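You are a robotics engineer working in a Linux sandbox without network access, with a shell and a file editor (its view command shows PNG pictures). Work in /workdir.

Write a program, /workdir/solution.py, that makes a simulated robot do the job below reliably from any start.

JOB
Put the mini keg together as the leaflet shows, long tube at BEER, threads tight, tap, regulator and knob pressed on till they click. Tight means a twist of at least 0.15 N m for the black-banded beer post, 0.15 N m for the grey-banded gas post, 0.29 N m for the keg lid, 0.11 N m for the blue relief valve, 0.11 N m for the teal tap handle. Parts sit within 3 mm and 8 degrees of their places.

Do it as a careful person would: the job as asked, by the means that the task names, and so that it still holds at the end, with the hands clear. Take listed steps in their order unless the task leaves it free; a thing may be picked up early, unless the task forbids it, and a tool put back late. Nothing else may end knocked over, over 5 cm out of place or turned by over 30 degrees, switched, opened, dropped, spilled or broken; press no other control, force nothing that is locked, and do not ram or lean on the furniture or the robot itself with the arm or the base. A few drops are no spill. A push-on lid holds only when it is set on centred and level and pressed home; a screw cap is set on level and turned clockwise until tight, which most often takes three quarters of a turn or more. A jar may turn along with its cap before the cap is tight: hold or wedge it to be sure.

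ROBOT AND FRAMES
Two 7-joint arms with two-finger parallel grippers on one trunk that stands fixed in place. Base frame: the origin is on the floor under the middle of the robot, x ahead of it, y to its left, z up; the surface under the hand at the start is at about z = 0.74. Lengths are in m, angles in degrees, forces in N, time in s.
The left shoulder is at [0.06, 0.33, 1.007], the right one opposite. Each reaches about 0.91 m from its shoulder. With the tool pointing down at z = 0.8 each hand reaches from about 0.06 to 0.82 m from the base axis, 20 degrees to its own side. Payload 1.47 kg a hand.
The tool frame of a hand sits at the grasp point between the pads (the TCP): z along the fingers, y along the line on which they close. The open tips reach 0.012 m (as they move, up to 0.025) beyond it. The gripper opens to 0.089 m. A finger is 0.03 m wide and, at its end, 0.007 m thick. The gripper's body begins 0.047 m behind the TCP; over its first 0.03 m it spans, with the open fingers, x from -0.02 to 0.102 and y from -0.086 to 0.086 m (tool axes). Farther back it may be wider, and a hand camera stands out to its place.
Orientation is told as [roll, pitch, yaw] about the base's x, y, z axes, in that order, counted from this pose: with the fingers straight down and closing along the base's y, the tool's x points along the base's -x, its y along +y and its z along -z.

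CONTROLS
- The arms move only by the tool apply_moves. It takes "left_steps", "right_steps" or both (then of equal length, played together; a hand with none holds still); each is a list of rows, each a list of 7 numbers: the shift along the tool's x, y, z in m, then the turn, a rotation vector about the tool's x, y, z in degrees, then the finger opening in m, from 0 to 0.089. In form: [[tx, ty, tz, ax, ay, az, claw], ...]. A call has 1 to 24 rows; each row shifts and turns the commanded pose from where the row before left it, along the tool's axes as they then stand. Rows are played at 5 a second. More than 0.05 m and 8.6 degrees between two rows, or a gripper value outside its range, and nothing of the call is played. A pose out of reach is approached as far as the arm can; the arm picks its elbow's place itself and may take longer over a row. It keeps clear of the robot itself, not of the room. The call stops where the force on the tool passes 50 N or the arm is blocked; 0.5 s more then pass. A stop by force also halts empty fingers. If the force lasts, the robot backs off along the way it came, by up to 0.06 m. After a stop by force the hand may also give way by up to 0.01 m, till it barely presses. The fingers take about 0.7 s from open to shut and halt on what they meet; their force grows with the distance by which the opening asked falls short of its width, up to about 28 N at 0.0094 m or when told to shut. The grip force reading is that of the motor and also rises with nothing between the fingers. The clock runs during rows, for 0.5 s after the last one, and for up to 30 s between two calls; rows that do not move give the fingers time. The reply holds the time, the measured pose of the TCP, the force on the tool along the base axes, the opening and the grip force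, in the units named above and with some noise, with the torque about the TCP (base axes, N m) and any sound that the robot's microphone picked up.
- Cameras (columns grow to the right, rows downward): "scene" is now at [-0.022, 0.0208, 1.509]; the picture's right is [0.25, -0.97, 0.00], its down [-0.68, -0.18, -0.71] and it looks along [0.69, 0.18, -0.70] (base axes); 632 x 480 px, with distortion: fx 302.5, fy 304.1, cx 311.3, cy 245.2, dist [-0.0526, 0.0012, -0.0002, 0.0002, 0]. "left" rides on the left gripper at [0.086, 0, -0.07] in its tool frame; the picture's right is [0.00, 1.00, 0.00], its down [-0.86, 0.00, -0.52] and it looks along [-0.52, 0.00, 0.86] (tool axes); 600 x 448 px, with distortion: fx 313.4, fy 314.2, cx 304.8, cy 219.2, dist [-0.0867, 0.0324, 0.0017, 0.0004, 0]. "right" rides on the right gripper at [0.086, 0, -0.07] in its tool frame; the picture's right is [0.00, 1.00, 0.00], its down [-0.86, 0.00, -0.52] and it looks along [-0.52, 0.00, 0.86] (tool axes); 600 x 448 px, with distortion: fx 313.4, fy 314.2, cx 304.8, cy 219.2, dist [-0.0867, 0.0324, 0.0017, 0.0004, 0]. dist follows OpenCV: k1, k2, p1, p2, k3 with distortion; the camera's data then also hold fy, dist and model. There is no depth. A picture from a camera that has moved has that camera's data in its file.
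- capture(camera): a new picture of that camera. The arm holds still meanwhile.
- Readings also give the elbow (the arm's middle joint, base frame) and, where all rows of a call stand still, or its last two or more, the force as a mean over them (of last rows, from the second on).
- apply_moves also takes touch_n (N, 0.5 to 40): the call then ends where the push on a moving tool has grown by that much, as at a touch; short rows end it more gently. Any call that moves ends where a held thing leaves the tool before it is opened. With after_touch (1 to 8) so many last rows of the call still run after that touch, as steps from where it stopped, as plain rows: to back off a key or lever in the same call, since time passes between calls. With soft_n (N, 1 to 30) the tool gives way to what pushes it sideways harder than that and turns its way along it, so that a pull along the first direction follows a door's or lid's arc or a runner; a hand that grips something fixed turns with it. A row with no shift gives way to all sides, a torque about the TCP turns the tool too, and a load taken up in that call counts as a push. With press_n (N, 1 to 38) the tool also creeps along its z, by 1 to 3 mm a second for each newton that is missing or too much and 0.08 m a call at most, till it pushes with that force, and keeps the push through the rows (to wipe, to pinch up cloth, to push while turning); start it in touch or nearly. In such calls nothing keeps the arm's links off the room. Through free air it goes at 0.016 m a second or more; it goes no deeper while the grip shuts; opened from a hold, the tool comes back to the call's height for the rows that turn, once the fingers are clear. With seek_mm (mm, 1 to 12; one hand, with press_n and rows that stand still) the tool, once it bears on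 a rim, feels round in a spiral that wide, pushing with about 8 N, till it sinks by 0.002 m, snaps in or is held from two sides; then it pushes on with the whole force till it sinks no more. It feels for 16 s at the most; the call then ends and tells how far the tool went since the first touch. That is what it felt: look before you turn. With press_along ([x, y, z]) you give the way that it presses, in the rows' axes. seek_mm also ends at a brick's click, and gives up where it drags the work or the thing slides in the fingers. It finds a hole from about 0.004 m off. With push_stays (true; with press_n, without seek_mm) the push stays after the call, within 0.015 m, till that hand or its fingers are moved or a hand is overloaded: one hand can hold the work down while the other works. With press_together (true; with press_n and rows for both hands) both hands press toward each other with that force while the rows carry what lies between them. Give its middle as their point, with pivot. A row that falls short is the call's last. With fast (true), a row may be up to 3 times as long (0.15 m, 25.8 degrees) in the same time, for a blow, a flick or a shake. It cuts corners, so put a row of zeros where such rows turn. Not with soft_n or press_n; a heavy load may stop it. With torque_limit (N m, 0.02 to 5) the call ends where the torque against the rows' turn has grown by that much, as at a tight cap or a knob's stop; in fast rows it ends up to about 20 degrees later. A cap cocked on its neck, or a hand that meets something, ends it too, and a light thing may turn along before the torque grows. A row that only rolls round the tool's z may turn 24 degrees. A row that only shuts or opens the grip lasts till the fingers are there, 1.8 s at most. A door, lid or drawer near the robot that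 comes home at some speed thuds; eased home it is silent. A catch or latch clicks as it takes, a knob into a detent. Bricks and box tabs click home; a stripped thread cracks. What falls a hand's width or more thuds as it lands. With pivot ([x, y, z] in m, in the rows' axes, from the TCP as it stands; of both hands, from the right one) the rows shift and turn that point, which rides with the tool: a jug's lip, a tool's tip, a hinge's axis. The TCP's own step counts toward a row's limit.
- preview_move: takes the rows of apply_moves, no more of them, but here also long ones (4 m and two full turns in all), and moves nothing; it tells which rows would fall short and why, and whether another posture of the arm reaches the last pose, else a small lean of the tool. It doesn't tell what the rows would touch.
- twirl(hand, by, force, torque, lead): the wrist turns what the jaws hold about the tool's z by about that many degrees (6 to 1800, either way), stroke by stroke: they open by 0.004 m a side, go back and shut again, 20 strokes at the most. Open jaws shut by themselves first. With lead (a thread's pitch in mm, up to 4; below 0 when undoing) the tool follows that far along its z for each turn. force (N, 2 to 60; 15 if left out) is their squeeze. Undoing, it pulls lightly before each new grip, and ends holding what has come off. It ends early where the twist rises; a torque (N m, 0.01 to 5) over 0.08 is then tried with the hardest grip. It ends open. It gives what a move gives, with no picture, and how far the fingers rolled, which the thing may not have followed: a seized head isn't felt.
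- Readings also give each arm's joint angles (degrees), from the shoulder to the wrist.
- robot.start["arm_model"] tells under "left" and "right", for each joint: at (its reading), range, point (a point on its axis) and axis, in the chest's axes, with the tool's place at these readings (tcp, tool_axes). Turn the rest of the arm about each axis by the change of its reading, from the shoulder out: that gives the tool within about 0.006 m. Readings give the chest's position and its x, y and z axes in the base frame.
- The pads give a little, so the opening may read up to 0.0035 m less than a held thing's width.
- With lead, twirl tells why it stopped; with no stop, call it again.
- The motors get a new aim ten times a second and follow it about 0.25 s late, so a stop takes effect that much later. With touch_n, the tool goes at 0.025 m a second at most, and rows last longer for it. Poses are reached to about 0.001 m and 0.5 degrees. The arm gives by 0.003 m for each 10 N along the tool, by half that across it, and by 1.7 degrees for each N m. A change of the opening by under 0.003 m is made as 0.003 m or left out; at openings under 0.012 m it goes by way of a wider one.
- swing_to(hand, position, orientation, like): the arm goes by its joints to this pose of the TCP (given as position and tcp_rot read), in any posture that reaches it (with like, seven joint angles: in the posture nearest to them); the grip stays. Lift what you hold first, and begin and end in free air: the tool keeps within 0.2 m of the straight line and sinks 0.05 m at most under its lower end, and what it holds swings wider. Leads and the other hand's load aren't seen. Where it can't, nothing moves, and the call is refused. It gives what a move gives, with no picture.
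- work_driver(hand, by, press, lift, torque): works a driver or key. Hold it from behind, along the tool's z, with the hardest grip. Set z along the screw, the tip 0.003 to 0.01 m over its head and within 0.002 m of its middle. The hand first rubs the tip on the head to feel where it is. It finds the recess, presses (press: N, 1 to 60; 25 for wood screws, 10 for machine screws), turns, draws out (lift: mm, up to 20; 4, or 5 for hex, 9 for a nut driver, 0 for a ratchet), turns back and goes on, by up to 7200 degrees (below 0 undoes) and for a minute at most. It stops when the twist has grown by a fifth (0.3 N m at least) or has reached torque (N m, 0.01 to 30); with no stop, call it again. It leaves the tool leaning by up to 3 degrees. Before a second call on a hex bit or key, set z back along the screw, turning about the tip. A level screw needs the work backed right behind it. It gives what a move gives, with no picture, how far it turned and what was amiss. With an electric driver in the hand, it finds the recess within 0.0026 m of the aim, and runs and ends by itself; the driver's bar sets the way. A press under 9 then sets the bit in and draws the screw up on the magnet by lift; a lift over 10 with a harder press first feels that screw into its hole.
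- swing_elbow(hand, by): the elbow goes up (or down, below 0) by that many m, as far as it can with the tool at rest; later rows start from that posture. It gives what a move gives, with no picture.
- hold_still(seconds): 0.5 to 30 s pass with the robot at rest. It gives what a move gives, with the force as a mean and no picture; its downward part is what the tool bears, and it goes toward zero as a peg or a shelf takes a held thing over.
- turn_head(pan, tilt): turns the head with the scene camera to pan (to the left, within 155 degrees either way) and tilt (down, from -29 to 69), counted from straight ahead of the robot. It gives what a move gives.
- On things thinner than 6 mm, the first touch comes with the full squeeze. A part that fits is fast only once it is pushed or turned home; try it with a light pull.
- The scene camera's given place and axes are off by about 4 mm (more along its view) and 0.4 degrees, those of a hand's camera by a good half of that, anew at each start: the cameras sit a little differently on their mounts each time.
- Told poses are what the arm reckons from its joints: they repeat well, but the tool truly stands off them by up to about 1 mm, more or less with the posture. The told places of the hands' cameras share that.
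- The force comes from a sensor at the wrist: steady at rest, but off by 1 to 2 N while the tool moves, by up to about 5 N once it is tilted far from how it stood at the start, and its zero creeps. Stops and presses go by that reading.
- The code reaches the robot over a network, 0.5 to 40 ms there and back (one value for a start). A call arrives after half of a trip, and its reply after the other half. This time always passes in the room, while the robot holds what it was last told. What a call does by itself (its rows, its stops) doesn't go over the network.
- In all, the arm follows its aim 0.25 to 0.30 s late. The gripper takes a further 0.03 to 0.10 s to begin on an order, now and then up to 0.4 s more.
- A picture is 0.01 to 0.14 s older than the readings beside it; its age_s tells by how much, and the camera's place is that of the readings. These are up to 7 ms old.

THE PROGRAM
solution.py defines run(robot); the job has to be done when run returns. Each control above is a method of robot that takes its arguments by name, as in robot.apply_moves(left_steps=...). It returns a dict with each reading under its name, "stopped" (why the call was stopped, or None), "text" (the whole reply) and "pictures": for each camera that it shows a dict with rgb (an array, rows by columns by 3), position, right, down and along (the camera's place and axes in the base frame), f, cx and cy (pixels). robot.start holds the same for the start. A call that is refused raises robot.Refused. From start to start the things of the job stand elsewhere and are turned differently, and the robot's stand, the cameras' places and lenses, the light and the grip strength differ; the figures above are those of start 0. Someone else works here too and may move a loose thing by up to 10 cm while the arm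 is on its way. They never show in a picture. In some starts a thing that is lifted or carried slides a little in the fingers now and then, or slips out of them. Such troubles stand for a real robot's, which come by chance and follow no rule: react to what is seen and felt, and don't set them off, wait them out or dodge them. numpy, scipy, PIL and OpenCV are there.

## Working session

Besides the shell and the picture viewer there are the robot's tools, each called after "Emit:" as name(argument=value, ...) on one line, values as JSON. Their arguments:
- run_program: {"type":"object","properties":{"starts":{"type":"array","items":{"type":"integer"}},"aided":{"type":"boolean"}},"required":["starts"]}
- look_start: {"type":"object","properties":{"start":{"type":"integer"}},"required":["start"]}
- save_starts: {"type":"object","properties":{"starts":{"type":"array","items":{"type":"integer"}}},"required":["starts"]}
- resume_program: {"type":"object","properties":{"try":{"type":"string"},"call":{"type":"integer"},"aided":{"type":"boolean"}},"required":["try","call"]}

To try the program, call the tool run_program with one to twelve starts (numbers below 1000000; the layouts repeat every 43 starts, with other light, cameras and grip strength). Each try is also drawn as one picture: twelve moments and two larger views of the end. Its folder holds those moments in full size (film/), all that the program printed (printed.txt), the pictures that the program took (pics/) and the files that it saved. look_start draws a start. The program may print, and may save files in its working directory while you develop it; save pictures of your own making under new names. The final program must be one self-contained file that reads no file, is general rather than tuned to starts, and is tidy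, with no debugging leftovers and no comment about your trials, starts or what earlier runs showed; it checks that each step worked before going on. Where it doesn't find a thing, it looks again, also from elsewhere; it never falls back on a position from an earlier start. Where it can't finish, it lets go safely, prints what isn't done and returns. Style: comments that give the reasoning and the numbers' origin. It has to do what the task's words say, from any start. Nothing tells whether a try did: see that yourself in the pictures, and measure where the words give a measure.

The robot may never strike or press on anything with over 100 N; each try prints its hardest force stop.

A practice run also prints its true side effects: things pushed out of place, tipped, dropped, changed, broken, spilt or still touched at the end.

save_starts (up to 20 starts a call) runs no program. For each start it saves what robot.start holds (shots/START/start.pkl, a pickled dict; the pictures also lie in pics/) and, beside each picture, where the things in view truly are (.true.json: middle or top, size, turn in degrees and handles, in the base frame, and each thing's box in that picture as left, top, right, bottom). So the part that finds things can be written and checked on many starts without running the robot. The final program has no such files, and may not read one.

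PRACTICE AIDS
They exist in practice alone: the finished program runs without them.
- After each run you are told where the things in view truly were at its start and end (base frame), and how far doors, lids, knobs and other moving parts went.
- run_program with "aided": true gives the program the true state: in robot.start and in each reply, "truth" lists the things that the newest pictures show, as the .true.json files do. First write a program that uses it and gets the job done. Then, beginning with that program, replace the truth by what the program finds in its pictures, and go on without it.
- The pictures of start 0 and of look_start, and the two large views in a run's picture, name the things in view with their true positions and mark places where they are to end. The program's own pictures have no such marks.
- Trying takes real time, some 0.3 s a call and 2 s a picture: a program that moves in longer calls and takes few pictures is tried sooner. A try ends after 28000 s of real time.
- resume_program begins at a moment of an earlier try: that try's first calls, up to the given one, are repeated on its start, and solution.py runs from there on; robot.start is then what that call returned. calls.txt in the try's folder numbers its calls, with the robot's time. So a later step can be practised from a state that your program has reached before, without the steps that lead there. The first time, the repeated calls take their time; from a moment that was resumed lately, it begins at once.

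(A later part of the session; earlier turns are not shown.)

```bash
cd /workdir; cat src/a_head.py src/b1_shape.py src/b2_steps.py
```

```text
"""Assembles the mini keg in the leaflet's order with two arms and their hand cameras.

Every part is a turned solid. It is found by matching its outline and paint in pictures, taken with a
grip that is planned round the other things, looked at again over its place, set down by touch, and
then screwed tight or pressed home. Lengths are in m, angles in degrees. The sizes of the keg and its
parts were measured on the kit; those of the robot come from its description.
"""
from collections import namedtuple
from functools import cached_property, lru_cache

import cv2
import numpy as np
from scipy.optimize import least_squares, linear_sum_assignment
from scipy.spatial.transform import Rotation

MM = 0.001
UP = np.array([0.0, 0.0, 1.0])
TABLE = 0.74


class Mishap(Exception):
    """A step did not go as planned; it is tried again after a new look."""


def wrap(angle):
    return (angle + 180.0) % 360.0 - 180.0


def unit(v):
    return v / np.maximum(np.linalg.norm(v, axis=-1, keepdims=True), 1e-12)


def level(azimuth):
    """Horizontal unit vector(s) at an azimuth."""
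    a = np.radians(azimuth)
    return np.stack([np.cos(a), np.sin(a), 0 * a], -1)


def level_frames(azimuths):
    """For each azimuth, the rows ahead, left and up."""
    return np.stack([level(azimuths), level(azimuths + 90), level(azimuths) * 0 + UP], 1)


def bearing(v):
    return np.degrees(np.arctan2(v[..., 1], v[..., 0]))


def at_height(point, z):
    return np.array([point[0], point[1], z])


def apart(a, b):
    """Horizontal distance."""
    return np.linalg.norm(a[..., :2] - b[..., :2], axis=-1)


def mesh(*lines):
    return np.stack(np.meshgrid(*lines, indexing="ij"), -1).reshape(-1, len(lines))


def around(span, step):
    return np.arange(-round(span / step), round(span / step) + 1) * step


def square_grid(span, step):
    """Horizontal offsets."""
    return mesh(around(span, step), around(span, step), [0.0])


# ---------------------------------------------------------------------------------------------- shapes

PAINTS = ["steel", "dark", "grey", "pale", "band", "white", "red", "blue", "teal", "yellow"]


class Shape:
    """A turned solid. Bands are (top, radius below, radius above, paint) in mm from the foot up;
    bores are the radii of the openings in its foot and its top."""

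    def __init__(self, bands, bores=(0, 0), ring=False):
        lows = [0] + [band[0] for band in bands[:-1]]
        self.bands = [(z * MM, top * MM, r0 * MM, r1 * MM, paint) for z, (top, r0, r1, paint) in zip(lows, bands)]
        self.bores = [r * MM for r in bores]
        self.ring = ring
        self.height = self.bands[-1][1]
        self.radius = max(max(band[2:4]) for band in self.bands)
        self.templates = {}

    def radius_at(self, z):
        heights = [h for band in self.bands for h in (band[0], band[1] - 1e-6)]
        return np.interp(z, heights, [r for band in self.bands for r in band[2:4]], left=0, right=0)

    def foot_height(self, lean):
        """How high its foot is over the surface that it rests on, leaning that far from upright."""
        sine, cosine = abs(np.sin(np.radians(lean))), np.cos(np.radians(lean))
        return max(max(r0 * sine - z0 * cosine, r1 * sine - z1 * cosine) for z0, z1, r0, r1, _ in self.bands)

    def skin(self, foot, axis):
        """Rings of points over the surface."""
        first = unit(np.cross(axis, level(90.0) if abs(axis[2]) > 0.5 else UP))
        ring = level(np.arange(0, 360, 30.0)) @ [first, np.cross(axis, first), axis]
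        return foot + np.vstack([ring * max(r0, r1) + axis * z for z0, z1, r0, r1, _ in self.bands
                                 for z in np.linspace(z0, z1, 2 + int((z1 - z0) / 0.03))])

    def in_sight(self, points, eye):
        """Marches from each point toward the eye and tells whether the solid is out of the way."""
        rays = points[:, None] + unit(eye - points)[:, None] * np.geomspace(0.7 * MM, 0.15, 24)[:, None]
        return (np.hypot(rays[..., 0], rays[..., 1]) > self.radius_at(rays[..., 2]) - 0.1 * MM).all(1)

    def outline(self, eye, spacing):
        """Points and tangents on the contours and rims seen from an eye in the shape's xz plane."""
        points, tangents = [], []

        def facing(z, r, slope, cosine):
            return eye[0] * cosine - r - slope * (eye[2] - z) > 0

        def rim(z, r, slopes=None):
            count = max(8, int(2 * np.pi * r / spacing))
            out = level((np.arange(count) + 0.5) * 360 / count)
            if slopes:  # a smooth joint shows only where the surface turns away there
                out = out[facing(z, r, slopes[0], out[:, 0]) != facing(z, r, slopes[1], out[:, 0])]
            points.append(out * r + UP * z)
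            tangents.append(np.cross(UP, out) * 2 * np.pi * r / count)

        below = None
        for z0, z1, r0, r1, paint in self.bands:
            slope, count = (r1 - r0) / (z1 - z0), min(14, max(1, round((z1 - z0) / spacing)))
            z = z0 + (np.arange(count) + 0.5) * (z1 - z0) / count
            cosine = (r0 + slope * (eye[2] - z0)) / max(eye[0], 1e-6)
            for side in (-1, 1) if abs(cosine) < 1 else ():
                out = level(side * np.degrees(np.arccos(cosine)))
                points.append(np.outer(r0 + slope * (z - z0), out) + np.outer(z, UP))
                tangents.append(np.tile((out * slope + UP) * (z1 - z0) / count, (count, 1)))
            step = below is not None and abs(below[0] - r0) > 0.4 * MM
            rim(z0, r0, (below[1], slope) if below and not step and below[2] == paint else None)
            if step:
                rim(z0, below[0])
            below = (r1, slope, paint)
        rim(self.height, below[0])
        for z, r in zip((0, self.height), self.bores):
            if r:
                rim(z, r)
        points, tangents = np.vstack(points), np.vstack(tangents)
        seen = self.in_sight(points, eye)
        return points[seen], tangents[seen]

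    def patches(self, eye, count):
        """Points spread evenly over what the eye sees of the surface, with normals and paints."""
        rings = []  # height, radius, normal's radial and axial part, area, paint
        inner = self.bores[0]
        rings += [] if self.ring or not inner else [(0, inner / 2, 0, -1, inner ** 2, "dark")]
        below = "dark"
        for z0, z1, r0, r1, paint in self.bands + [(self.height, self.height, self.bores[1], 0, None)]:
            for share in (0.3, 0.7):
                r = inner + share * (r0 - inner)
                rings.append((z0, r, 0, np.sign(inner - r0), r * abs(r0 - inner), paint if r0 > inner else below))
                if paint:
                    r = r0 + share * (r1 - r0)
                    rings.append((z0 + share * (z1 - z0), r, 1, (r0 - r1) / (z1 - z0), r * (z1 - z0), paint))
            inner, below = r1, paint
        if self.bores[1] and not self.ring:
            rings.append((self.height, self.bores[1] / 2, 0, 1, self.bores[1] ** 2, "dark"))
        out = level(np.arange(7.5, 360, 15.0))
        points = np.vstack([out * r + UP * z for z, r, *_ in rings])
        normals = np.vstack([(out * radial + UP * axial) * area for _, _, radial, axial, area, _ in rings])
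        paints = np.repeat([PAINTS.index(ring[5] or "dark") for ring in rings], len(out))
        shown = np.maximum((normals * unit(eye - points)).sum(1), 0) * self.in_sight(points, eye)
        picks = np.searchsorted(np.cumsum(shown), (np.arange(count) + 0.5) / count * shown.sum())
        return points[picks], unit(normals[picks]), paints[picks]

    def template(self, angle, distance, fine):
        """Outline and patches for an eye at this angle (degrees) off the axis and this distance from the middle."""
        key = (angle, distance, fine)
        if key not in self.templates:
            eye = UP * self.height / 2 + distance * np.array([np.sin(np.radians(angle)), 0, np.cos(np.radians(angle))])
            spacing = max(self.radius / 3, 3 * MM) / (2.5 if fine else 1)
            self.templates[key] = self.outline(eye, spacing) + self.patches(eye, 48 if fine else 20)
        return self.templates[key]


def tube_shape(length):
    return Shape([(length - 5, 3.8, 3.8, "steel"), (length, 7, 7, "steel")], (2.6, 2.6))


POST = Shape([(18, 12.9, 12.9, "steel"), (25, 10.8, 10.8, "band"), (37, 9.7, 9.7, "steel"), (40, 9.7, 8, "steel")], (7, 3))
SHAPES = {
    "long tube": tube_shape(145),
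    "short tube": tube_shape(39),
    "poppet": Shape([(8, 2.3, 2.3, "white"), (17, 6.4, 6.4, "steel"), (19, 6.2, 6.2, "white"), (25, 6.2, 3, "white")]),
    "gas post": POST,
    "beer post": POST,
    "gasket": Shape([(6, 29, 29, "red")], (24, 24), ring=True),
    "lid": Shape([(18, 29, 29, "steel")], (23, 4.2)),
    "valve": Shape([(6, 3.5, 3.5, "yellow"), (18, 10.5, 10.5, "blue"), (21, 10.5, 8, "blue")]),
    "tap": Shape([(14, 15.8, 15.8, "dark"), (31, 13.5, 13.5, "dark"), (50.8, 10.5, 10.5, "steel"),
                  (52.5, 10.5, 8.7, "steel"), (64, 3.7, 3.7, "steel")], (10, 0)),
    "regulator": Shape([(14, 15.9, 15.9, "grey"), (31.4, 13.4, 13.4, "grey"), (50, 13.7, 13.7, "steel"),
                        (52.3, 13.7, 12.3, "steel"), (63.5, 4, 4, "yellow")], (10, 0)),
    "handle": Shape([(10, 10.5, 10.5, "teal"), (45, 10.5, 13, "teal"), (51.5, 13, 12.3, "teal"), (55, 12.3, 7.5, "teal")],
                    (4.5, 0)),
    "knob": Shape([(10, 14, 14, "yellow"), (15, 14, 12.5, "yellow")], (3.7, 0)),
}
PORT = Shape([(12, 8, 8, "steel")], (0, 4.3))
NECK = Shape([(16, 23, 23, "steel")], (0, 19.7))
BARREL = Shape([(168, 102, 102, "steel")], (0, 97))
FLANGE = Shape([(12, 8, 8, "steel"), (17, 7, 7, "steel")], (0, 2.6))  # a port with its tube in
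# What sticks out sideways: its shape, how far from the axis it begins and at what height.
NOSES = {"tap": (Shape([(36, 4.2, 4.2, "steel")]), 11 * MM, 42 * MM),
         "regulator": (Shape([(11, 11, 11, "steel")]), 14 * MM, 41 * MM)}


# ---------------------------------------------------------------------------------------------- the job

DECK = 0.9  # the keg's top plate
STAND = 0.768  # top of the block that holds the long tube and the poppets
# Places across the keg, to the left of its neck as seen from the front, where the labels are.
BEER, MIDDLE, GAS = -0.068, 0.0, 0.068

# Heights of a part's foot: where it meets what takes it, where it comes to rest when set on, and where it ends.
# A thread has its pitch and the twist that the job asks for.
Step = namedtuple("Step", "kind site entry rest home fixing pitch twist", defaults=(None, 0, 0))
STEPS = [
    Step("long tube", BEER, 0.912, 0.772, 0.772),
    Step("short tube", GAS, 0.912, 0.878, 0.878),
    Step("poppet", BEER, 0.917, 0.909, 0.909),
    Step("poppet", GAS, 0.917, 0.909, 0.909),
    Step("gas post", GAS, 0.934, 0.9045, 0.900, "screw", 1.5 * MM, 0.15),
    Step("beer post", BEER, 0.934, 0.9045, 0.900, "screw", 1.5 * MM, 0.15),
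    Step("gasket", MIDDLE, 0.916, 0.915, 0.900),
    Step("lid", MIDDLE, 0.916, 0.913, 0.906, "screw", 3 * MM, 0.29),
    Step("valve", MIDDLE, 0.924, 0.922, 0.918, "screw", 1.1 * MM, 0.11),
    Step("tap", BEER, 0.940, 0.928, 0.927, "snap"),
    Step("regulator", GAS, 0.940, 0.928, 0.927, "snap"),
    Step("handle", BEER, 0.991, 0.9855, 0.979, "screw", 3 * MM, 0.11),
    Step("knob", GAS, 0.991, 0.980, 0.979, "snap"),
]

# How each part is taken, in mm: its width between the pads, and how high over its foot the fingers'
# lowest corner stays. That is as low as the place on the keg allows: the posts' fingers pass over the
# keg's rim, and the tubes hang by their flanges. The gasket is taken by its wall, so it stays round.
GRIPS = {"long tube": (14, 137), "short tube": (14, 31), "poppet": (12, 10), "gas post": (25, 10.5),
         "beer post": (25, 10.5), "gasket": (9.5, 2.5), "lid": (58, 5), "valve": (21, 7.5), "tap": (27, 18),
         "regulator": (28, 18), "handle": (26, 26), "knob": (28, 3)}
PINS = {"tap": (8, 53.5), "regulator": (7, 53.5)}
# A part that has fallen over: how far it then leans from upright, which follows from its outline, and its
# grip. The fingers have to clear the table as it lies and as it stands; the regulator is taken across its gauge.
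LYING = {"long tube": (89, 14, 121), "short tube": (85, 14, 15), "poppet": (90, 12.5, -2), "gas post": (93, 25, 1.5),
         "beer post": (93, 25, 1.5), "valve": (92, 21, 1.5), "tap": (98, 31.6, 1),
         "regulator": (93.5, 38.7, 15), "handle": (87, 25, 12), "knob": (90, 28, 1.5)}
# The leans that a part can end up with after a fall; one with a spout or gauge can lie on either side.
FALLEN = {**{kind: [lean] for kind, (lean, *_) in LYING.items()}, "gasket": [], "lid": [180], "knob": [90, 180],
          "tap": [98, -98], "regulator": [93.5, -93.5]}
TOPPLERS = ("long tube", "short tube", "poppet")  # too slender to be stood up on the table
IN_STAND = {"long tube": 0.748, "poppet": 0.760}  # height of the foot
WALL = 24.2 * MM  # from the gasket's middle to the middle between two flat pads on its wall


def resting(kind, places, lean):
    """Feet, axes and noses of a part at rest. A place is the point of the surface under its middle and a heading;
    the part leans toward that heading, and its spout or gauge points to the left, down to the table if it lies."""
    shape, sine, cosine = SHAPES[kind], np.sin(np.radians(lean)), np.cos(np.radians(lean))
    ahead, left = level(places[..., 3]), level(places[..., 3] + 90)
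    feet = places[..., :3] - ahead * sine * shape.height / 2 + UP * shape.foot_height(lean)
    return feet, ahead * sine + UP * cosine, unit(left - 0.14 * abs(sine) * UP) if kind in NOSES else None


class Piece:
    """A part and how it stands: its foot, its axis toward the top, and which way its spout or gauge points."""

    def __init__(self, kind, foot, axis=UP, nose=None):
        self.kind, self.shape = kind, SHAPES[kind]
        self.foot, self.axis, self.nose = foot, axis, nose
        self.score = 1.0  # how well it was seen

    @classmethod
    def at(cls, kind, place, lean):
        return cls(kind, *resting(kind, place, lean))

    @property
    def middle(self):
        return self.foot + self.axis * self.shape.height / 2

    @property
    def upright(self):
        return self.axis[2] > 0.5

    @property
    def lying(self):
        return abs(self.axis[2]) <= 0.5

    @property
    def heading(self):
        return bearing(self.axis) if self.nose is None else bearing(self.nose) - 90

    @property
    def lean(self):
        return np.degrees(np.arctan2(self.axis @ level(self.heading), self.axis[2]))

    @property
    def place(self):
        return np.array([*self.middle[:2], self.foot[2] - self.shape.foot_height(self.lean), self.heading])

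    def moved(self, turn, shift):
        return Piece(self.kind, turn @ self.foot + shift, turn @ self.axis, None if self.nose is None else turn @ self.nose)

    def solids(self):
        """The turned solids that it is made of, each as shape, foot and axis."""
        yield self.shape, self.foot, self.axis
        if self.nose is not None:
            shape, out, height = NOSES[self.kind]
            yield shape, self.foot + self.axis * height + self.nose * out, self.nose

    def points(self):
        return np.vstack([shape.skin(foot, axis) for shape, foot, axis in self.solids()])

    def columns(self):
        """What it takes up, as columns from the table: the ends of a line, a radius round it, a top."""
        for shape, foot, axis in self.solids():
            top = foot + axis * shape.height
            yield [*foot[:2], *top[:2], shape.radius, max(foot[2], top[2]) + shape.radius * np.hypot(*axis[:2])]
```

```bash
cd /workdir; cat src/b3_hand.py src/c_view.py
```

```text
# ---------------------------------------------------------------------------------------------- the hand
# A pose is x, y, z of the TCP, the heading of the side that bears the camera, and the tilt of the
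# fingers from straight down toward that heading. So the fingers always close along a level line.

CAMERA = np.array([0.086, 0.0, -0.07])
CAMERA_AXES = np.array([[0, 1, 0], [-0.856, 0, -0.517], [-0.517, 0, 0.856]]).T  # right, down, along
SHUT_TIP = np.array([0.015, 0.0, 0.0224])  # the middle of the shut fingers' front edge, as the camera sees it
REACH = 0.638  # of the 0.648 that upper arm and forearm span
WRIST = 163  # how far the last joint may be planned to turn
TILTS = (-35.5, 65.5)  # beyond these the camera or the box on the back comes lower than the finger tips


def tool_axes(heading, tilt):
    ahead, angle = level(heading), np.radians(tilt)[..., None]
    x, z = np.cos(angle) * ahead + np.sin(angle) * UP, np.sin(angle) * ahead - np.cos(angle) * UP
    return np.stack([x, np.cross(z, x), z], -1)


def axes_of(poses):
    return tool_axes(poses[..., 3], poses[..., 4])


def shifted(poses, shift):
    return poses + np.append(shift, [0, 0])


def tip_depth(gap):
    """How far the finger tips reach beyond the TCP: they ride on 55 mm links, 12 mm beyond it when open."""
    return np.sqrt(0.055 ** 2 - (gap / 2 - 0.009) ** 2) - 0.030


def finger_boxes(gap):
    """The fingers as boxes (low corner, high corner) in the tool frame, measured from the pad's face and tip."""
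    boxes = []
    for half, inner, outer, back, front in ((15, 0, 7, 10, 0), (15, 0, 11, 38, 10), (14, 1, 22, 48, 38),
                                            (14, 3, 36, 59, 48), (10, 3, 49, 85, 59)):
        box = np.array([[-half, inner, -back], [half, outer, -front]]) * MM + [0, gap / 2, tip_depth(gap)]
        boxes += [box, np.sort(box * [1, -1, 1], axis=0)]
    return boxes


# The gripper's body in two steps, the box on its back, the camera and its bracket, the round wrist as a cross.
BODY_BOXES = np.array([[[-23, -53, -85], [23, 53, -46]], [[-30, -50, -180], [30, 50, -85]],
                       [[-55, -16, -118], [-30, 16, -80]], [[76, -14, -97], [110, 14, -64]],
                       [[40, -6, -120], [76, 6, -96]], [[-39, -16, -290], [39, 16, -130]],
                       [[-28, -30, -290], [28, 30, -180]]]) * MM


def corners(box):
    return mesh(*box.T)


@lru_cache(None)
def hand_points(gap):
    """Points over the hand's surface, closer together than a part is wide where it can meet one."""
    points = []
    for box in finger_boxes(gap) + list(BODY_BOXES):
        spacing = 0.016 if box[1, 2] > -0.07 else 0.028
        grid = mesh(*[np.linspace(low, high, 2 + int((high - low) / spacing)) for low, high in box.T])
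        points.append(grid[((grid == box[0]) | (grid == box[1])).any(1)])
    return np.vstack(points)


def clearance(points, columns):
    """For each set of points, the least distance to the columns; below 0 inside one."""
    least = np.full(len(points), 0.1)
    x, y, z = np.moveaxis(points.astype(np.float32), -1, 0)
    lowest = z.min(1)
    for x0, y0, x1, y1, radius, top in columns:
        near = np.flatnonzero(lowest < top + 0.04)
        dx, dy, run_x, run_y = x[near] - x0, y[near] - y0, x1 - x0, y1 - y0
        share = np.clip((dx * run_x + dy * run_y) / (run_x ** 2 + run_y ** 2 + 1e-9), 0, 1)
        beside, above = np.hypot(dx - share * run_x, dy - share * run_y) - radius, z[near] - top
        distance = np.hypot(beside.clip(0), above.clip(0)) + np.maximum(beside, above).clip(None, 0)
        least[near] = np.minimum(least[near], distance.min(1))
    return least


class Hold:
    """A part in the frame of a hand that takes it with this tilt. The part leans toward
    the hand's heading, and its spout or gauge is turned from that heading."""

    def __init__(self, kind, tilt, grip=None, turn=None, lean=0.0):
        shape, (self.width, self.lowest) = SHAPES[kind], np.multiply(grip or GRIPS[kind], MM)
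        # Open, the pads leave 7 mm to each side. From the rise on, the tips are over the part and its foot shows.
        self.opening = self.width + 0.014
        self.rise = max(0.035, shape.height - self.lowest + 0.015)
        up, back = tool_axes(0.0, tilt).T @ UP, tool_axes(0.0, tilt + lean).T
        axis, nose = back @ UP, None if turn is None else back @ level(turn)
        if abs(axis @ up) > 0.5:
            # A tilted pad takes the part near its lower corner, 4 mm from its edge at the least.
            aside = -np.clip(0.024 * np.tan(np.radians(tilt)), -0.011, 0.011)
            height = self.lowest + (0.015 - abs(aside)) * abs(up[0]) - shape.foot_height(lean)
            foot = np.array([aside, WALL if self.width < 0.02 and shape.ring else 0, tip_depth(self.width)]) - up * height
        else:
            tips = mesh([-0.015, 0.015], [0], [tip_depth(self.width)])
            offset = (shape.radius_at(self.lowest + 0.02) - self.width / 2) * nose[1] if kind == "regulator" else 0
            foot = np.linalg.solve([axis, up, [0, 1, 0]], [(tips @ axis).min() - self.lowest,
                                                           (tips @ up).min() - shape.radius / 6 + shape.foot_height(lean), offset])
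        self.piece = Piece(kind, foot, axis, nose)

    @property
    def tilt(self):
        """The hand's tilt at which the part is upright."""
        return np.degrees(np.arctan2(self.piece.axis[0], -self.piece.axis[2]))

    def heading(self, nose):
        """The hand's heading at which the upright part's nose points that way."""
        return bearing(nose) - bearing(tool_axes(0.0, self.tilt) @ self.piece.nose)

    def poses(self, feet, headings, leans=0.0):
        """The hand's poses that put the part on these feet."""
        tilts = wrap(np.full(len(headings), self.tilt) - leans)
        return np.column_stack([feet - tool_axes(headings, tilts) @ self.piece.foot, headings, tilts])

    def choices(self, piece):
        """All poses of the hand in which the held part is where that one is."""
        if piece.lying:
            return self.poses(piece.foot, piece.heading + np.array([0, 180.0]), piece.lean * np.array([1, -1]))
        headings = np.arange(0, 360, 7.5) if self.piece.nose is None else np.array([self.heading(piece.nose)])
        return self.poses(piece.foot, headings, piece.lean)


# ---------------------------------------------------------------------------------------------- pictures

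WOOD = np.array([0.22, -0.5])


class View:
    """One picture, freed of its distortion, with maps of edge direction and of paint."""

    def __init__(self, picture, mount=np.zeros(6), hand=None, cast=np.zeros(2)):
        self.hand = hand  # position and axes of the tool that bears the camera
        self.cast = cast  # the tint of bare metal, as this camera sees it in this light
        self.focal = np.array([picture["f"], picture.get("fy", picture["f"])])
        self.centre = np.array([picture["cx"], picture["cy"]])
        # A hand camera's told place is up to 3 mm at odds with the told TCP, by which the arm is steered.
        position, axes = (hand[0] + hand[1] @ CAMERA, hand[1] @ CAMERA_AXES) if hand else (
            np.array(picture["position"], float), np.column_stack([picture["right"], picture["down"], picture["along"]]))
        left, _, right = np.linalg.svd(axes)
        self.told = position, left @ right
        self.remount(mount)
        lens = np.array([[self.focal[0], 0, self.centre[0]], [0, self.focal[1], self.centre[1]], [0, 0, 1]])
        size = picture["rgb"].shape[1::-1]
        maps = cv2.initUndistortRectifyMap(lens, np.array(picture.get("dist", np.zeros(5))), None, lens, size, cv2.CV_32F)
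        self.rgb = cv2.remap(picture["rgb"], *maps, cv2.INTER_CUBIC, borderMode=cv2.BORDER_REPLICATE).astype(np.float32)
        self.open = np.ones(self.rgb.shape[:2], np.float32)
        self.edges = {False: self.edge_map(1.0), True: self.edge_map(0.0)}
        logs = np.log(cv2.GaussianBlur(self.rgb, (0, 0), 0.7).clip(0) + 4)
        self.light, self.tint = logs.max(2), logs[..., ::2] - logs[..., 1:2]  # red and blue over green

    def remount(self, mount):
        """Applies the mount's error: a shift and a turn in the camera's own axes."""
        position, axes = self.told
        self.position = position + axes @ mount[:3]
        self.axes = axes @ Rotation.from_rotvec(mount[3:]).as_matrix()

    def edge_map(self, blur):
        """Edge direction as a doubled-angle vector whose length saturates with the relative contrast."""
        smooth = cv2.GaussianBlur(self.rgb, (0, 0), 0.7)
        local = cv2.GaussianBlur(self.rgb.mean(2), (0, 0), 3)[..., None] + 12
        gx, gy = (cv2.Scharr(smooth, cv2.CV_32F, *d, scale=1 / 32) / local for d in ((1, 0), (0, 1)))
        tensor = np.dstack([(gx * gx - gy * gy).sum(2), 2 * (gx * gy).sum(2), (gx * gx + gy * gy).sum(2)])
        if blur:
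            tensor = cv2.GaussianBlur(tensor, (0, 0), blur)
        power = tensor[..., 2:] + 1e-9
        return tensor[..., :2] / (np.sqrt(power) * (np.sqrt(power) + 0.12) if not blur else power + 0.08 ** 2)

    @cached_property
    def detail(self):
        """The light without its slow changes."""
        return self.light - cv2.GaussianBlur(self.light, (0, 0), 6)

    @cached_property
    def paints(self):
        """How much each pixel looks like each of PAINTS. The wood's tint lies at about WOOD from that of
        bare metal, less where it shines; so its tint, like the light, is taken from the surroundings."""
        def surroundings(image, scale):
            small = cv2.resize(image * scale, None, fx=0.25, fy=0.25).clip(0, 255).astype(np.uint8)
            return cv2.resize(cv2.medianBlur(small, 25), image.shape[::-1]) / np.float32(scale)

        def ramp(value, low, high):
            return np.clip((value - low) / (high - low), 0, 1)

        light, (red, blue) = self.light - surroundings(self.light, 45), np.moveaxis(self.tint - self.cast, 2, 0).astype(np.float32)
        woody = (red * WOOD[0] + blue * WOOD[1]) / (WOOD @ WOOD)
        wood = np.maximum(surroundings(woody, 100), 0.6)
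        plain = ramp(woody / wood, 0.7, 0.35) * ramp(blue, 0.55, 0.35) * ramp(abs(red), 0.3, 0.18)
        dark, pale = ramp(light, -0.45, -1.0), plain * ramp(light, -1.1, -0.7)
        return np.stack([plain * ramp(light, -1.8, -1.3), dark, np.maximum(plain, ramp(light, -0.2, -0.6) * ramp(red, 0.35, 0.25)),
                         pale, np.maximum(pale, dark), plain * ramp(light, -0.2, 0.15),
                         ramp(red, 0.55, 0.75), ramp(blue, 0.3, 0.55) * ramp(red, -0.15, -0.4),
                         ramp(red, -0.3, -0.6) * ramp(abs(blue - 0.1), 0.45, 0.25),
                         ramp(woody - wood, 0.5, 1.2) * ramp(light, -0.25, 0.05) * ramp(red, 0.42, 0.3)]).astype(np.float32)

    def hide(self, points):
        """Leaves the outline of these points out of all matching."""
        cv2.fillConvexPoly(self.open, cv2.convexHull(self.project(points).clip(-5e3, 5e3).astype(np.int32)), 0)

    def hide_nose(self, piece):
        """Leaves out a spout or gauge that stands before its part's body; tells whether there is one."""
        noses = [shape.skin(foot, axis) for shape, foot, axis in piece.solids() if axis is piece.nose and axis @ unit(self.position - foot) > 0.2]
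        for points in noses:
            self.hide(points)
        return bool(noses)

    def project(self, points):
        local = (points - self.position) @ self.axes
        return local[..., :2] / np.maximum(local[..., 2:], 1e-3) * self.focal + self.centre

    def ray(self, pixels):
        flat = (pixels - self.centre) / self.focal
        return np.concatenate([flat, np.ones_like(flat[..., :1])], -1) @ self.axes.T

    @staticmethod
    def sample(image, pixels):
        return cv2.remap(image, pixels.astype(np.float32), None, cv2.INTER_LINEAR)

    def frames(self, shape, feet, axes, fine):
        """Groups poses by the angle under which they are seen; yields their indices, frames and template."""
        sight = self.position - feet - axes * shape.height / 2
        distance = np.linalg.norm(sight, axis=1)
        along = (sight * axes).sum(1)
        toward = unit(sight - axes * along[:, None] + 1e-9)
        frames = np.stack([toward, np.cross(axes, toward), axes], 1)
        angle = np.degrees(np.arccos(np.clip(along / distance, -1, 1)))
        # A fine search is local, so one template serves it and the score has no jumps.
        angle = np.full(len(feet), np.round(np.median(angle) / 2) * 2) if fine else np.round(angle / 8) * 8
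        reach = round(float(np.median(distance)), 2) if fine else 0.3
        for value in np.unique(angle):
            group = np.flatnonzero(angle == value)
            for chunk in np.array_split(group, len(group) // 4000 + 1):
                yield chunk, frames[chunk], shape.template(value, reach, fine)

    def follows(self, points, tangents, fine, hidden_too=False):
        """For each set of points on lines: how well the picture's edges follow them (-1 to 1), and the share in view."""
        pixels = self.project(points)
        run = self.project(points + tangents) - pixels
        length = np.linalg.norm(run, axis=-1) + 1e-6
        shown = length if hidden_too else self.sample(self.open, pixels) * length
        edge = self.sample(self.edges[fine], pixels)
        agree = edge[..., 0] * (run[..., 1] ** 2 - run[..., 0] ** 2) - 2 * edge[..., 1] * run[..., 0] * run[..., 1]
        return (agree / length ** 2 * shown).sum(1) / (shown.sum(1) + 1e-6), shown.sum(1) / length.sum(1)

    def match(self, shape, feet, axes, fine=False):
        """The same for the outline of a shape in each of many poses."""
        fit, seen = np.zeros(len(feet)), np.zeros(len(feet))
        for index, frames, (points, tangents, *_) in self.frames(shape, feet, np.broadcast_to(axes, feet.shape), fine):
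            fit[index], seen[index] = self.follows(feet[index, None] + points @ frames, tangents @ frames, fine)
        return fit, seen

    def colour(self, shape, feet, axes):
        """For each pose, the share of the surface that has the right paint. Polished steel mirrors
        the wood from its sides, so it counts only where it faces up."""
        share = np.zeros(len(feet))
        height, width = self.open.shape
        for index, frames, (_, _, points, normals, paints) in self.frames(shape, feet, np.broadcast_to(axes, feet.shape), False):
            pixels = np.round(self.project(feet[index, None] + points @ frames)).astype(int)
            column, row = pixels[..., 0].clip(0, width - 1), pixels[..., 1].clip(0, height - 1)
            weight = np.where((paints == 0) & (frames[:, :, 2] @ normals.T < 0.7), 0, self.open[row, column])
            weight *= (column == pixels[..., 0]) & (row == pixels[..., 1])
            share[index] = (self.paints[paints, row, column] * weight).sum(1) / (weight.sum(1) + 0.3)
        return share
```

```bash
cd /workdir; cat src/d_fit.py
```

```text
# ---------------------------------------------------------------------------------------------- finding things

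def search(score, start, stages):
    """Grid searches, each round the best of the one before. A stage tells whether it uses the fine
    edges, then a span and a step for each parameter. Returns the best parameters and their score."""
    for fine, *ranges in stages:
        grid = start + mesh(*[around(*pair) for pair in ranges])
        values = score(grid, fine)
        start = grid[values.argmax()]
    return start, values.max()


def flat_stages(span, *still):
    """Stages for a search in x and y down to 0.1 mm; a pixel is about 0.5 mm at close range."""
    return [(fine, (reach, step), (reach, step), *still)
            for fine, reach, step in ((False, span, 0.7 * MM), (True, 1.2 * MM, 0.3 * MM), (True, 0.3 * MM, 0.1 * MM))]


def locate(view, shape, foot, span, axis=UP):
    """The shape's place near that foot, at the same height, and how well it fits there."""
    def score(feet, fine):
        fit, seen = view.match(shape, feet, axis, fine)
        return fit * np.minimum(seen / 0.6, 1)
    return search(score, foot, flat_stages(span, (0, 1)))


def finger_tip(views):
    """The pixel at which the tip of the shut fingers shows, the same in all pictures of one hand."""
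    points = SHUT_TIP + np.vstack([mesh([0], [-6.2, 6.2], np.arange(-13, 0, 2)), mesh([0], [-5.5, -4, -2.5, 2.5, 4, 5.5], [0])]) * MM
    tangents = np.array([[0, 0, 2]] * 14 + [[0, 2, 0]] * 6) * MM

    def score(shifts, fine):
        return sum(view.follows(view.hand[0] + (points + shifts[:, None]) @ view.hand[1].T, tangents @ view.hand[1].T, fine, True)[0]
                   for view in views)
    shift, _ = search(score, np.zeros(3), [(False, (0, 1), (0.007, 0.3 * MM), (0.011, 0.5 * MM)),
                                           (True, (0, 1), (0.5 * MM, 0.05 * MM), (MM, 0.1 * MM))])
    return views[0].project(views[0].hand[0] + views[0].hand[1] @ (SHUT_TIP + shift))


class Keg:
    """Where the keg stands (x, y and the way its back faces) and what is on it so far."""
    # Points over its two labels, which are 36 by 20 mm. Nothing ever covers both, so it is followed by them.
    LABELS = np.vstack([mesh(around(0.011, 1.1 * MM), around(0.019, 1.2 * MM), [0]) + [-0.04, side * 0.055, 0] for side in (-1, 1)])

    def __init__(self):
        self.place = np.zeros(3)
        self.lettering = None  # how the labels look
        self.tops = {BEER: (PORT, DECK), MIDDLE: (NECK, DECK), GAS: (PORT, DECK)}  # shape and its foot's height

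    def site(self, site, z, places=None):
        places = self.place if places is None else places
        return places * [1, 1, 0] + site * level(places[..., 2] + 90) + z * UP

    def columns(self):
        middle, back, left = self.site(MIDDLE, 0), level(self.place[2]), level(self.place[2] + 90)
        yield [*middle[:2], *middle[:2], 0.102, DECK]
        rim = middle + 0.0995 * level(np.arange(0, 361, 20.0))
        yield from ([*a[:2], *b[:2], 0.003, 0.908] for a, b in zip(rim, rim[1:]))
        yield [*(middle + 0.09 * back + 0.045 * left)[:2], *(middle + 0.09 * back - 0.045 * left)[:2], 0.014, 0.947]
        for site, (shape, z) in self.tops.items():
            yield [*self.site(site, 0)[:2], *self.site(site, 0)[:2], shape.radius, z + shape.height]

    def hides(self, eye, points):
        """Whether the lines of sight to these points run through the barrel."""
        middle, sight = self.site(MIDDLE, 0), eye - points
        below_top = np.clip((DECK - points[:, 2]) / sight[:, 2], 0, 1)
        nearest = ((middle - points) * sight)[:, :2].sum(1) / ((sight[:, :2] ** 2).sum(1) + 1e-9)
        return (apart(points + sight * np.clip(nearest, 0, below_top)[:, None], middle) < 0.102) & (below_top > 0)

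    def add(self, step):
        if step.kind != "gasket":
            self.tops[step.site] = (FLANGE, DECK) if "tube" in step.kind else (SHAPES[step.kind], step.home)

    def spot(self, view):
        """Finds the barrel anywhere on the table in front of the robot, in the head's picture."""
        def score(feet, fine):
            fit, seen = view.match(BARREL, feet, UP, fine)
            return fit * seen
        foot, fit = search(score, np.array([0.6, 0, TABLE]),
                           [(False, (0.27, 0.003), (0.4, 0.003), (0, 1)), (True, (0.003, MM), (0.003, MM), (0, 1))])
        self.place[:2] = foot[:2]
        return fit

    def fit(self, views, span, turn):
        """Fits its place, within that span and turn, to the outlines of its three openings."""
        def score(places, fine):
            fits = np.array([view.match(shape, self.site(site, z, places), UP, fine)
                             for view in views for site, (shape, z) in self.tops.items()])
            return fits.prod(1).sum(0) / (fits[:, 1].sum(0) + 0.5)
        self.place, _ = search(score, self.place, [(False, (span, 1.5 * MM), (span, 1.5 * MM), (turn, 1.5)),
                                                   (True, (1.2 * MM, 0.4 * MM), (1.2 * MM, 0.4 * MM), (1, 0.5))])

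    def labels(self, view, places, every=1):
        """What the picture shows where the labels would be for each place, and how much of it is in view."""
        pixels = view.project(self.site(MIDDLE, DECK, places)[:, None] + self.LABELS[::every] @ level_frames(places[:, 2]))
        return view.sample(view.detail, pixels), view.sample(view.open, pixels)

    def learn(self, views):
        looks, shown = np.moveaxis([self.labels(view, self.place[None]) for view in views], 1, 0)
        self.lettering = ((looks * shown).sum(0) / (shown.sum(0) + 0.1))[0]

    def follow(self, view, span, turn, least=0.6):
        """Finds the keg again within that span and turn, by the correlation of its labels with how they looked
        at first. That is over 0.9 where both show well, and under 0.8 at any wrong place. Tells whether it was seen."""
        def score(places, fine):
            scores, every = [], 1 if fine else 5
            for chunk in np.array_split(places, len(places) // 2000 + 1):
                (look, shown), known = self.labels(view, chunk, every), self.lettering[::every]
                power = np.maximum(shown @ known ** 2, 0.3 * known @ known) * ((shown * look ** 2).sum(1) + 1e-6)
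                scores.append((shown * look) @ known / np.sqrt(power))
            return np.concatenate(scores)
        place, fit = search(score, self.place, [(False, (span, 1.5 * MM), (span, 1.5 * MM), (turn, 1.5))] + [
            (True, (3 * step * MM, step * MM), (3 * step * MM, step * MM), (min(turn, 3 * step), step)) for step in (0.45, 0.12)])
        self.seen = fit
        if fit > least:
            self.place = place
        return fit > least

    def cast(self, views):
        """The tint of the bare plate before and behind the neck."""
        points = self.site(MIDDLE, DECK) + 0.05 * level(self.place[2] + np.append(around(45, 5), 180 + around(20, 5)))
        pixels = [view.project(points)[None] for view in views]
        return np.median(np.vstack([view.sample(view.tint, at)[view.sample(view.open, at) > 0.9] for view, at in zip(views, pixels)]), 0)

    def calibrate(self, views, tip):
        """Fits the keg's place together with the error of the camera's mount, which views from three
        sides and the pixel of the shut fingers' tip tell apart. The mount is off by some 3 mm and
        0.005 rad; the finger tip is good to half a pixel, the keg, through the arm's own errors, to one."""
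        unknowns = np.append(np.zeros(6), self.place)
        for span in (0.009, 0.002):
            sightings = []
            for view in views:
                for site, (shape, z) in self.tops.items():
                    foot, fit = locate(view, shape, self.site(site, z), span)
                    if fit > 0.25:
                        sightings.append((view, site, z + shape.height, view.project(foot + UP * shape.height)))

            def misfit(x):
                for view in views:
                    view.remount(x[:6])
                pixels = [view.project(self.site(site, z, x[6:])) - pixel for view, site, z, pixel in sightings]
                fingers = views[0].project(views[0].hand[0] + views[0].hand[1] @ SHUT_TIP) - tip
                return np.concatenate([np.ravel(pixels), fingers / 0.5, x[:3] / 0.003, x[3:6] / 0.005])

            if len(sightings) < 6:
                raise Mishap("the keg's openings were not seen")
            unknowns = least_squares(misfit, unknowns, x_scale=[MM] * 8 + [0.1], loss="soft_l1", f_scale=2).x
            misfit(unknowns)
            self.place = unknowns[6:]
        return unknowns[:6]


class Leaflet:
    """The leaflet, 0.42 wide, leans back by 30 degrees on a riser 0.1 high; parts can stand close to it.
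    Its place is the middle of the riser's front edge and the way its back faces."""
    LINES = np.array([[[0, -0.22, 0.828], [0, 0.22, 0.828]], [[0.007, -0.21, 0.84], [0.007, 0.21, 0.84]],
                      [[0.007, -0.21, 0.84], [0.16, -0.21, 1.105]], [[0.007, 0.21, 0.84], [0.16, 0.21, 1.105]],
                      [[0.16, -0.21, 1.105], [0.16, 0.21, 1.105]]])

    def __init__(self):
        self.place = np.array([2.0, 0, 0])

    def fit(self, views, start, span, turn):
        run = (self.LINES[:, 1] - self.LINES[:, 0]) / 20
        points = (self.LINES[:, :1] + run[:, None] * np.arange(0.5, 20)[:, None]).reshape(-1, 3)

        def score(places, fine):
            frames = level_frames(places[:, 2])
            world, tangents = (places * [1, 1, 0])[:, None] + points @ frames, np.repeat(run, 20, 0) @ frames
            fits = np.array([view.follows(world, tangents, fine) for view in views])
            return fits.prod(1).sum(0) / (fits[:, 1].sum(0) + 0.3)
        self.place, fit = search(score, start, [(False, (span, span / 16), (span, span / 16), (turn, turn / 8)),
                                                (True, (span / 16, span / 64), (span / 16, span / 64), (1, 0.5))])
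        return fit

    def clearance(self, points):
        offset = points - self.place * [1, 1, 0]
        back, aside, z = offset @ level(self.place[2]), offset @ level(self.place[2] + 90), points[..., 2]
        face = np.maximum(np.maximum(-back, z - 1.105), (z - 0.84) * 0.5 - back * 0.866)
        return np.maximum(face, abs(aside) - 0.22).min(1)


def likeness(views, keg, kind, feet, axes=UP, noses=None):
    """How much the pictures look as if that part stood there: edge fit times paint, averaged over the
    views that show the place. About 0.5 for the right part, under 0.25 for bare wood."""
    shape, axes = SHAPES[kind], np.broadcast_to(axes, feet.shape)

    def measure(view, near):
        fit, seen = view.match(shape, feet[near], axes[near])
        fit *= np.minimum(seen / 0.6, 1)
        fit *= view.colour(shape, feet[near], axes[near])
        if noses is None:
            return fit
        nose, out, height = NOSES[kind]
        roots = (feet + axes * height + noses * out)[near]
        more, shown = view.match(nose, roots, noses[near])
        return fit * (0.7 + 1.2 * more * shown * (0.3 + 0.7 * view.colour(nose, roots, noses[near])))
    return averaged(views, keg, feet + 0.8 * shape.height * axes, measure)


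def averaged(views, keg, points, measure):
    """The mean of a measure over the views that show each point. The measure takes a view and the points' indices."""
    total, count = np.zeros(len(points)), np.full(len(points), 0.3)
    for view in views:
        pixels = view.project(points)
        near = np.flatnonzero(((pixels > 4) & (pixels < np.subtract(view.open.shape[::-1], 5))).all(1))
        near = near[(view.open[tuple(pixels[near].T[::-1].astype(int))] > 0) & ~keg.hides(view.position, points[near])]
        if len(near):
            total[near] += measure(view, near)
            count[near] += 1
    return total / count


def occupied(views, keg, spots):
    """The spots over which, at the height of a lying part, most views show something else than wood."""
    points = spots + 0.009 * UP

    def painted(view, near):
        return cv2.dilate(view.paints.max(0), np.ones((5, 5)))[tuple(view.project(points[near]).T[::-1].astype(int))]
    return spots[averaged(views, keg, points, painted) > 0.5]


def sightings(views, keg, kind, spots, lean):
    """The likeliest places among the spots for a part that leans that far, each with its score."""
    shape = SHAPES[kind]
    headings = np.arange(0, 360, np.degrees(0.008 / shape.height)) if lean % 180 else [0]
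    places = np.column_stack([np.repeat(spots, len(headings), 0), np.tile(headings, len(spots))])
    feet, axes, _ = resting(kind, places, lean)
    paint = averaged(views, keg, feet + 0.8 * shape.height * axes, lambda view, near: view.colour(shape, feet[near], axes[near]))
    places, found = places[paint > 0.25], []
    if not len(places):
        return found
    scores = likeness(views, keg, kind, *resting(kind, places, lean)[:2])
    places = (places[np.argsort(-scores)[:400], None] + mesh([-MM, MM], [-MM, MM], [0], [0])).reshape(-1, 4)
    scores = likeness(views, keg, kind, *resting(kind, places, lean)[:2])
    while len(found) < 4 and scores.max() > 0.05:
        place = places[scores.argmax()]
        scores[(apart(places, place) < 0.015) & (abs(wrap(places[:, 3] - place[3])) < 90)] = 0
        found.append(refit(views, keg, Piece.at(kind, place, lean), 0.002))
    return found


def pallor(views, keg, post):
    """How much of a post's band looks pale. The grey one is as dark as the black one on its shaded side, but over
    all sides it gives 0.25 or more from afar and 0.65 from close by, where the black one stays under 0.2."""
    def measure(view, _):
        foot, _ = locate(view, POST, post.foot, 1.4 * MM, post.axis)
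        _, frames, _ = next(view.frames(POST, foot[None], post.axis[None], True))
        band = np.vstack([0.011 * level(around(100, 10)) + z * UP for z in (0.021, 0.024)])
        return view.sample(view.paints[PAINTS.index("pale")], view.project(foot + band @ frames[0])[None]).mean()
    return averaged(views, keg, post.middle[None], measure)[0]


def share_out(found, kinds):
    """Gives each kind one of the sighted things, so that the scores' sum is highest. Returns scores and parts."""
    things, scores, pieces = [], np.zeros((len(kinds), len(found))), {}
    for score, piece in sorted(found, key=lambda pair: -pair[0]):
        core = piece.foot + piece.axis * np.linspace(0, piece.shape.height, 9)[:, None]
        same = [index for index, other in enumerate(things) if clearance(core[None], other.columns())[0] < piece.shape.radius / 2]
        things += [] if same else [piece]
        thing = same[0] if same else len(things) - 1
        for row in np.flatnonzero(np.array(kinds) == piece.kind):
            if (row, thing) not in pieces:
                scores[row, thing], pieces[row, thing] = score, piece
    return [(scores[pair], pieces[pair]) for pair in zip(*linear_sum_assignment(-scores)) if pair in pieces]


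def hole_area(view, top):
    """How many square millimetres within 6.5 mm of that point are much darker than the steel round them."""
    disc = square_grid(0.007, 0.5 * MM)
    light = view.sample(view.light, view.project(top + disc[apart(disc, np.zeros(3)) < 0.0065])[None])[0]
    return np.clip((np.percentile(light, 80) - light - 0.7) / 0.4, 0, 1).sum() * 0.25


def part_on(view, keg, step):
    """The part as it stands on its place, or None. It has to show in outline and paint, and about as well as what it covers.
    A tube shows by the hole, which it narrows from some 47 to 20 square millimetres; a poppet by its white cap over that hole."""
    below, height = keg.tops[step.site]
    shape, home = (FLANGE, DECK) if "tube" in step.kind else (SHAPES[step.kind], step.home)
    offsets = mesh(around(1.5 * MM, 0.5 * MM), around(1.5 * MM, 0.5 * MM), np.arange(0, 0.012, MM))
    feet = keg.site(step.site, home) + offsets
    fits = view.match(shape, feet, UP, True)[0] - 10 * offsets[:, 2] - 30 * apart(offsets, np.zeros(3))
    fit, foot = fits.max(), feet[fits.argmax()]
    paint = view.colour(shape, foot[None], UP)[0]
    covered = locate(view, below, keg.site(step.site, height), MM)[1] if below.radius < shape.radius + 1.5 * MM else 0
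    keg.seen = (fit, paint, covered, hole_area(view, foot + shape.height * UP))
    if "tube" in step.kind:
        there = hole_area(view, foot + shape.height * UP) < 35
    else:
        there = paint > 0.85 if step.kind == "poppet" else fit * paint > 0.1 and fit > covered - 0.12
    return Piece(step.kind, foot + (step.home - home) * UP) if there else None


def gasket_on(view, keg, step):
    """The gasket round the neck, or None. Where it hangs, its high side covers the neck's rim; it is then
    given as it would lie level on that rim, with its axis leaning away from that side."""
    out, red = level(np.arange(0, 360, 5.0)), view.paints[PAINTS.index("red")]
    flat, rim = (view.sample(red, view.project(keg.site(MIDDLE, z) + radius * out)[None])[0]
                 for radius, z in ((0.0265, step.home + 0.006), (0.021, step.entry)))
    keg.seen = (flat.mean(), rim.mean())
    if rim.mean() < 0.06:
        return Piece(step.kind, keg.site(MIDDLE, step.home)) if flat.mean() > 0.5 else None
    high = unit(rim @ out)
    return Piece(step.kind, keg.site(MIDDLE, step.entry) - 0.004 * high, unit(UP - 0.4 * high))


def in_hand(view, hold):
    """The held part as the picture shows it, in the tool frame. The pads keep it in their middle, but it can tip
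    between them, and a tube, which hangs by its thin flange, can lean either way. The picture tells how far the part
    is off across the line of sight. The first millimetre of that is the grip's own error; more means that it slid down."""
    (position, axes), held = view.hand, hold.piece
    along, height = unit(np.cross(held.axis, [0, 1, 0])), hold.lowest + 0.005
    hangs = "tube" in held.kind
    view.hide_nose(held.moved(axes, position))
    across = along if hangs else unit(np.cross([0, 1, 0], held.middle - CAMERA))

    def posed(x):
        axis = Rotation.from_rotvec(np.outer(x[:, 1], [0, 1, 0]) + np.outer(x[:, 2], along), degrees=True).apply(held.axis)
        return held.foot + np.outer(x[:, 0], across) + (held.axis - axis) * height, axis

    def score(x, fine):
        feet, axis = posed(x)
        feet = position + feet @ axes.T
        fit, seen = view.match(held.shape, feet, axis @ axes.T, fine)
        if hangs:  # a tube's end is little of its outline, but it alone tells the lean toward the camera
            out = level(np.linspace(-60, 60, 7)) @ [unit(along * along[0]), [0, 1, 0], [0, 0, 0]] @ axes.T
            fit += 0.3 * view.follows(feet[:, None] + 3.8 * MM * out, np.cross(axes @ held.axis, out) * MM, fine)[0]
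        return fit * np.minimum(seen / 0.6, 1) - 0.02 * (abs(x[:, 0]) / 0.002 + np.hypot(x[:, 1], x[:, 2]).clip(0, 12) / 2)
    coarse = [(0.003, 0.5 * MM), (8, 0.4), (8, 0.4)] if hangs else [(0.006, 0.5 * MM), (36, 1.5), (0, 1)]
    best, fit = search(score, np.zeros(3), [(False, *coarse), (True, *[(min(span, step), step / 3) for span, step in coarse])])
    (foot,), (axis,) = posed(best[None])
    if not hangs:
        sideways, downward = along @ across, -held.axis @ across
        slide = max(best[0] - sideways * MM, 0) * max(downward, 0) / (downward ** 2 + 0.05)
        foot += along * (best[0] - slide * downward) * sideways / (sideways ** 2 + 0.1) - held.axis * slide - across * best[0]
    view.fit = fit
    return Piece(held.kind, foot, axis, held.nose) if fit > 0.2 else held


def refit(views, keg, piece, span, turn=180):
    """Fits a part's place within that span and turn. Returns its score and the part."""
    def score(places, fine, nosed=True):
        feet, axes, noses = resting(piece.kind, places, piece.lean)
        return likeness(views, keg, piece.kind, feet, axes, noses if nosed else None)

    def stage(reach, step, *heading):
        return False, (reach, step), (reach, step), (0, 1), heading
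    if piece.lying:
        place, fit = search(score, piece.place, [stage(span, MM, min(turn, 15), 3), stage(MM, 0.5 * MM, 2, 1)])
    else:
        place, fit = search(lambda places, fine: score(places, fine, False), piece.place, [stage(span, 0.7 * MM, 0, 1)])
        if piece.nose is not None:
            place, fit = search(score, place, [stage(MM, MM, turn, 4), stage(0, 1, 3, 1)])
    return fit, Piece.at(piece.kind, place, piece.lean)
```

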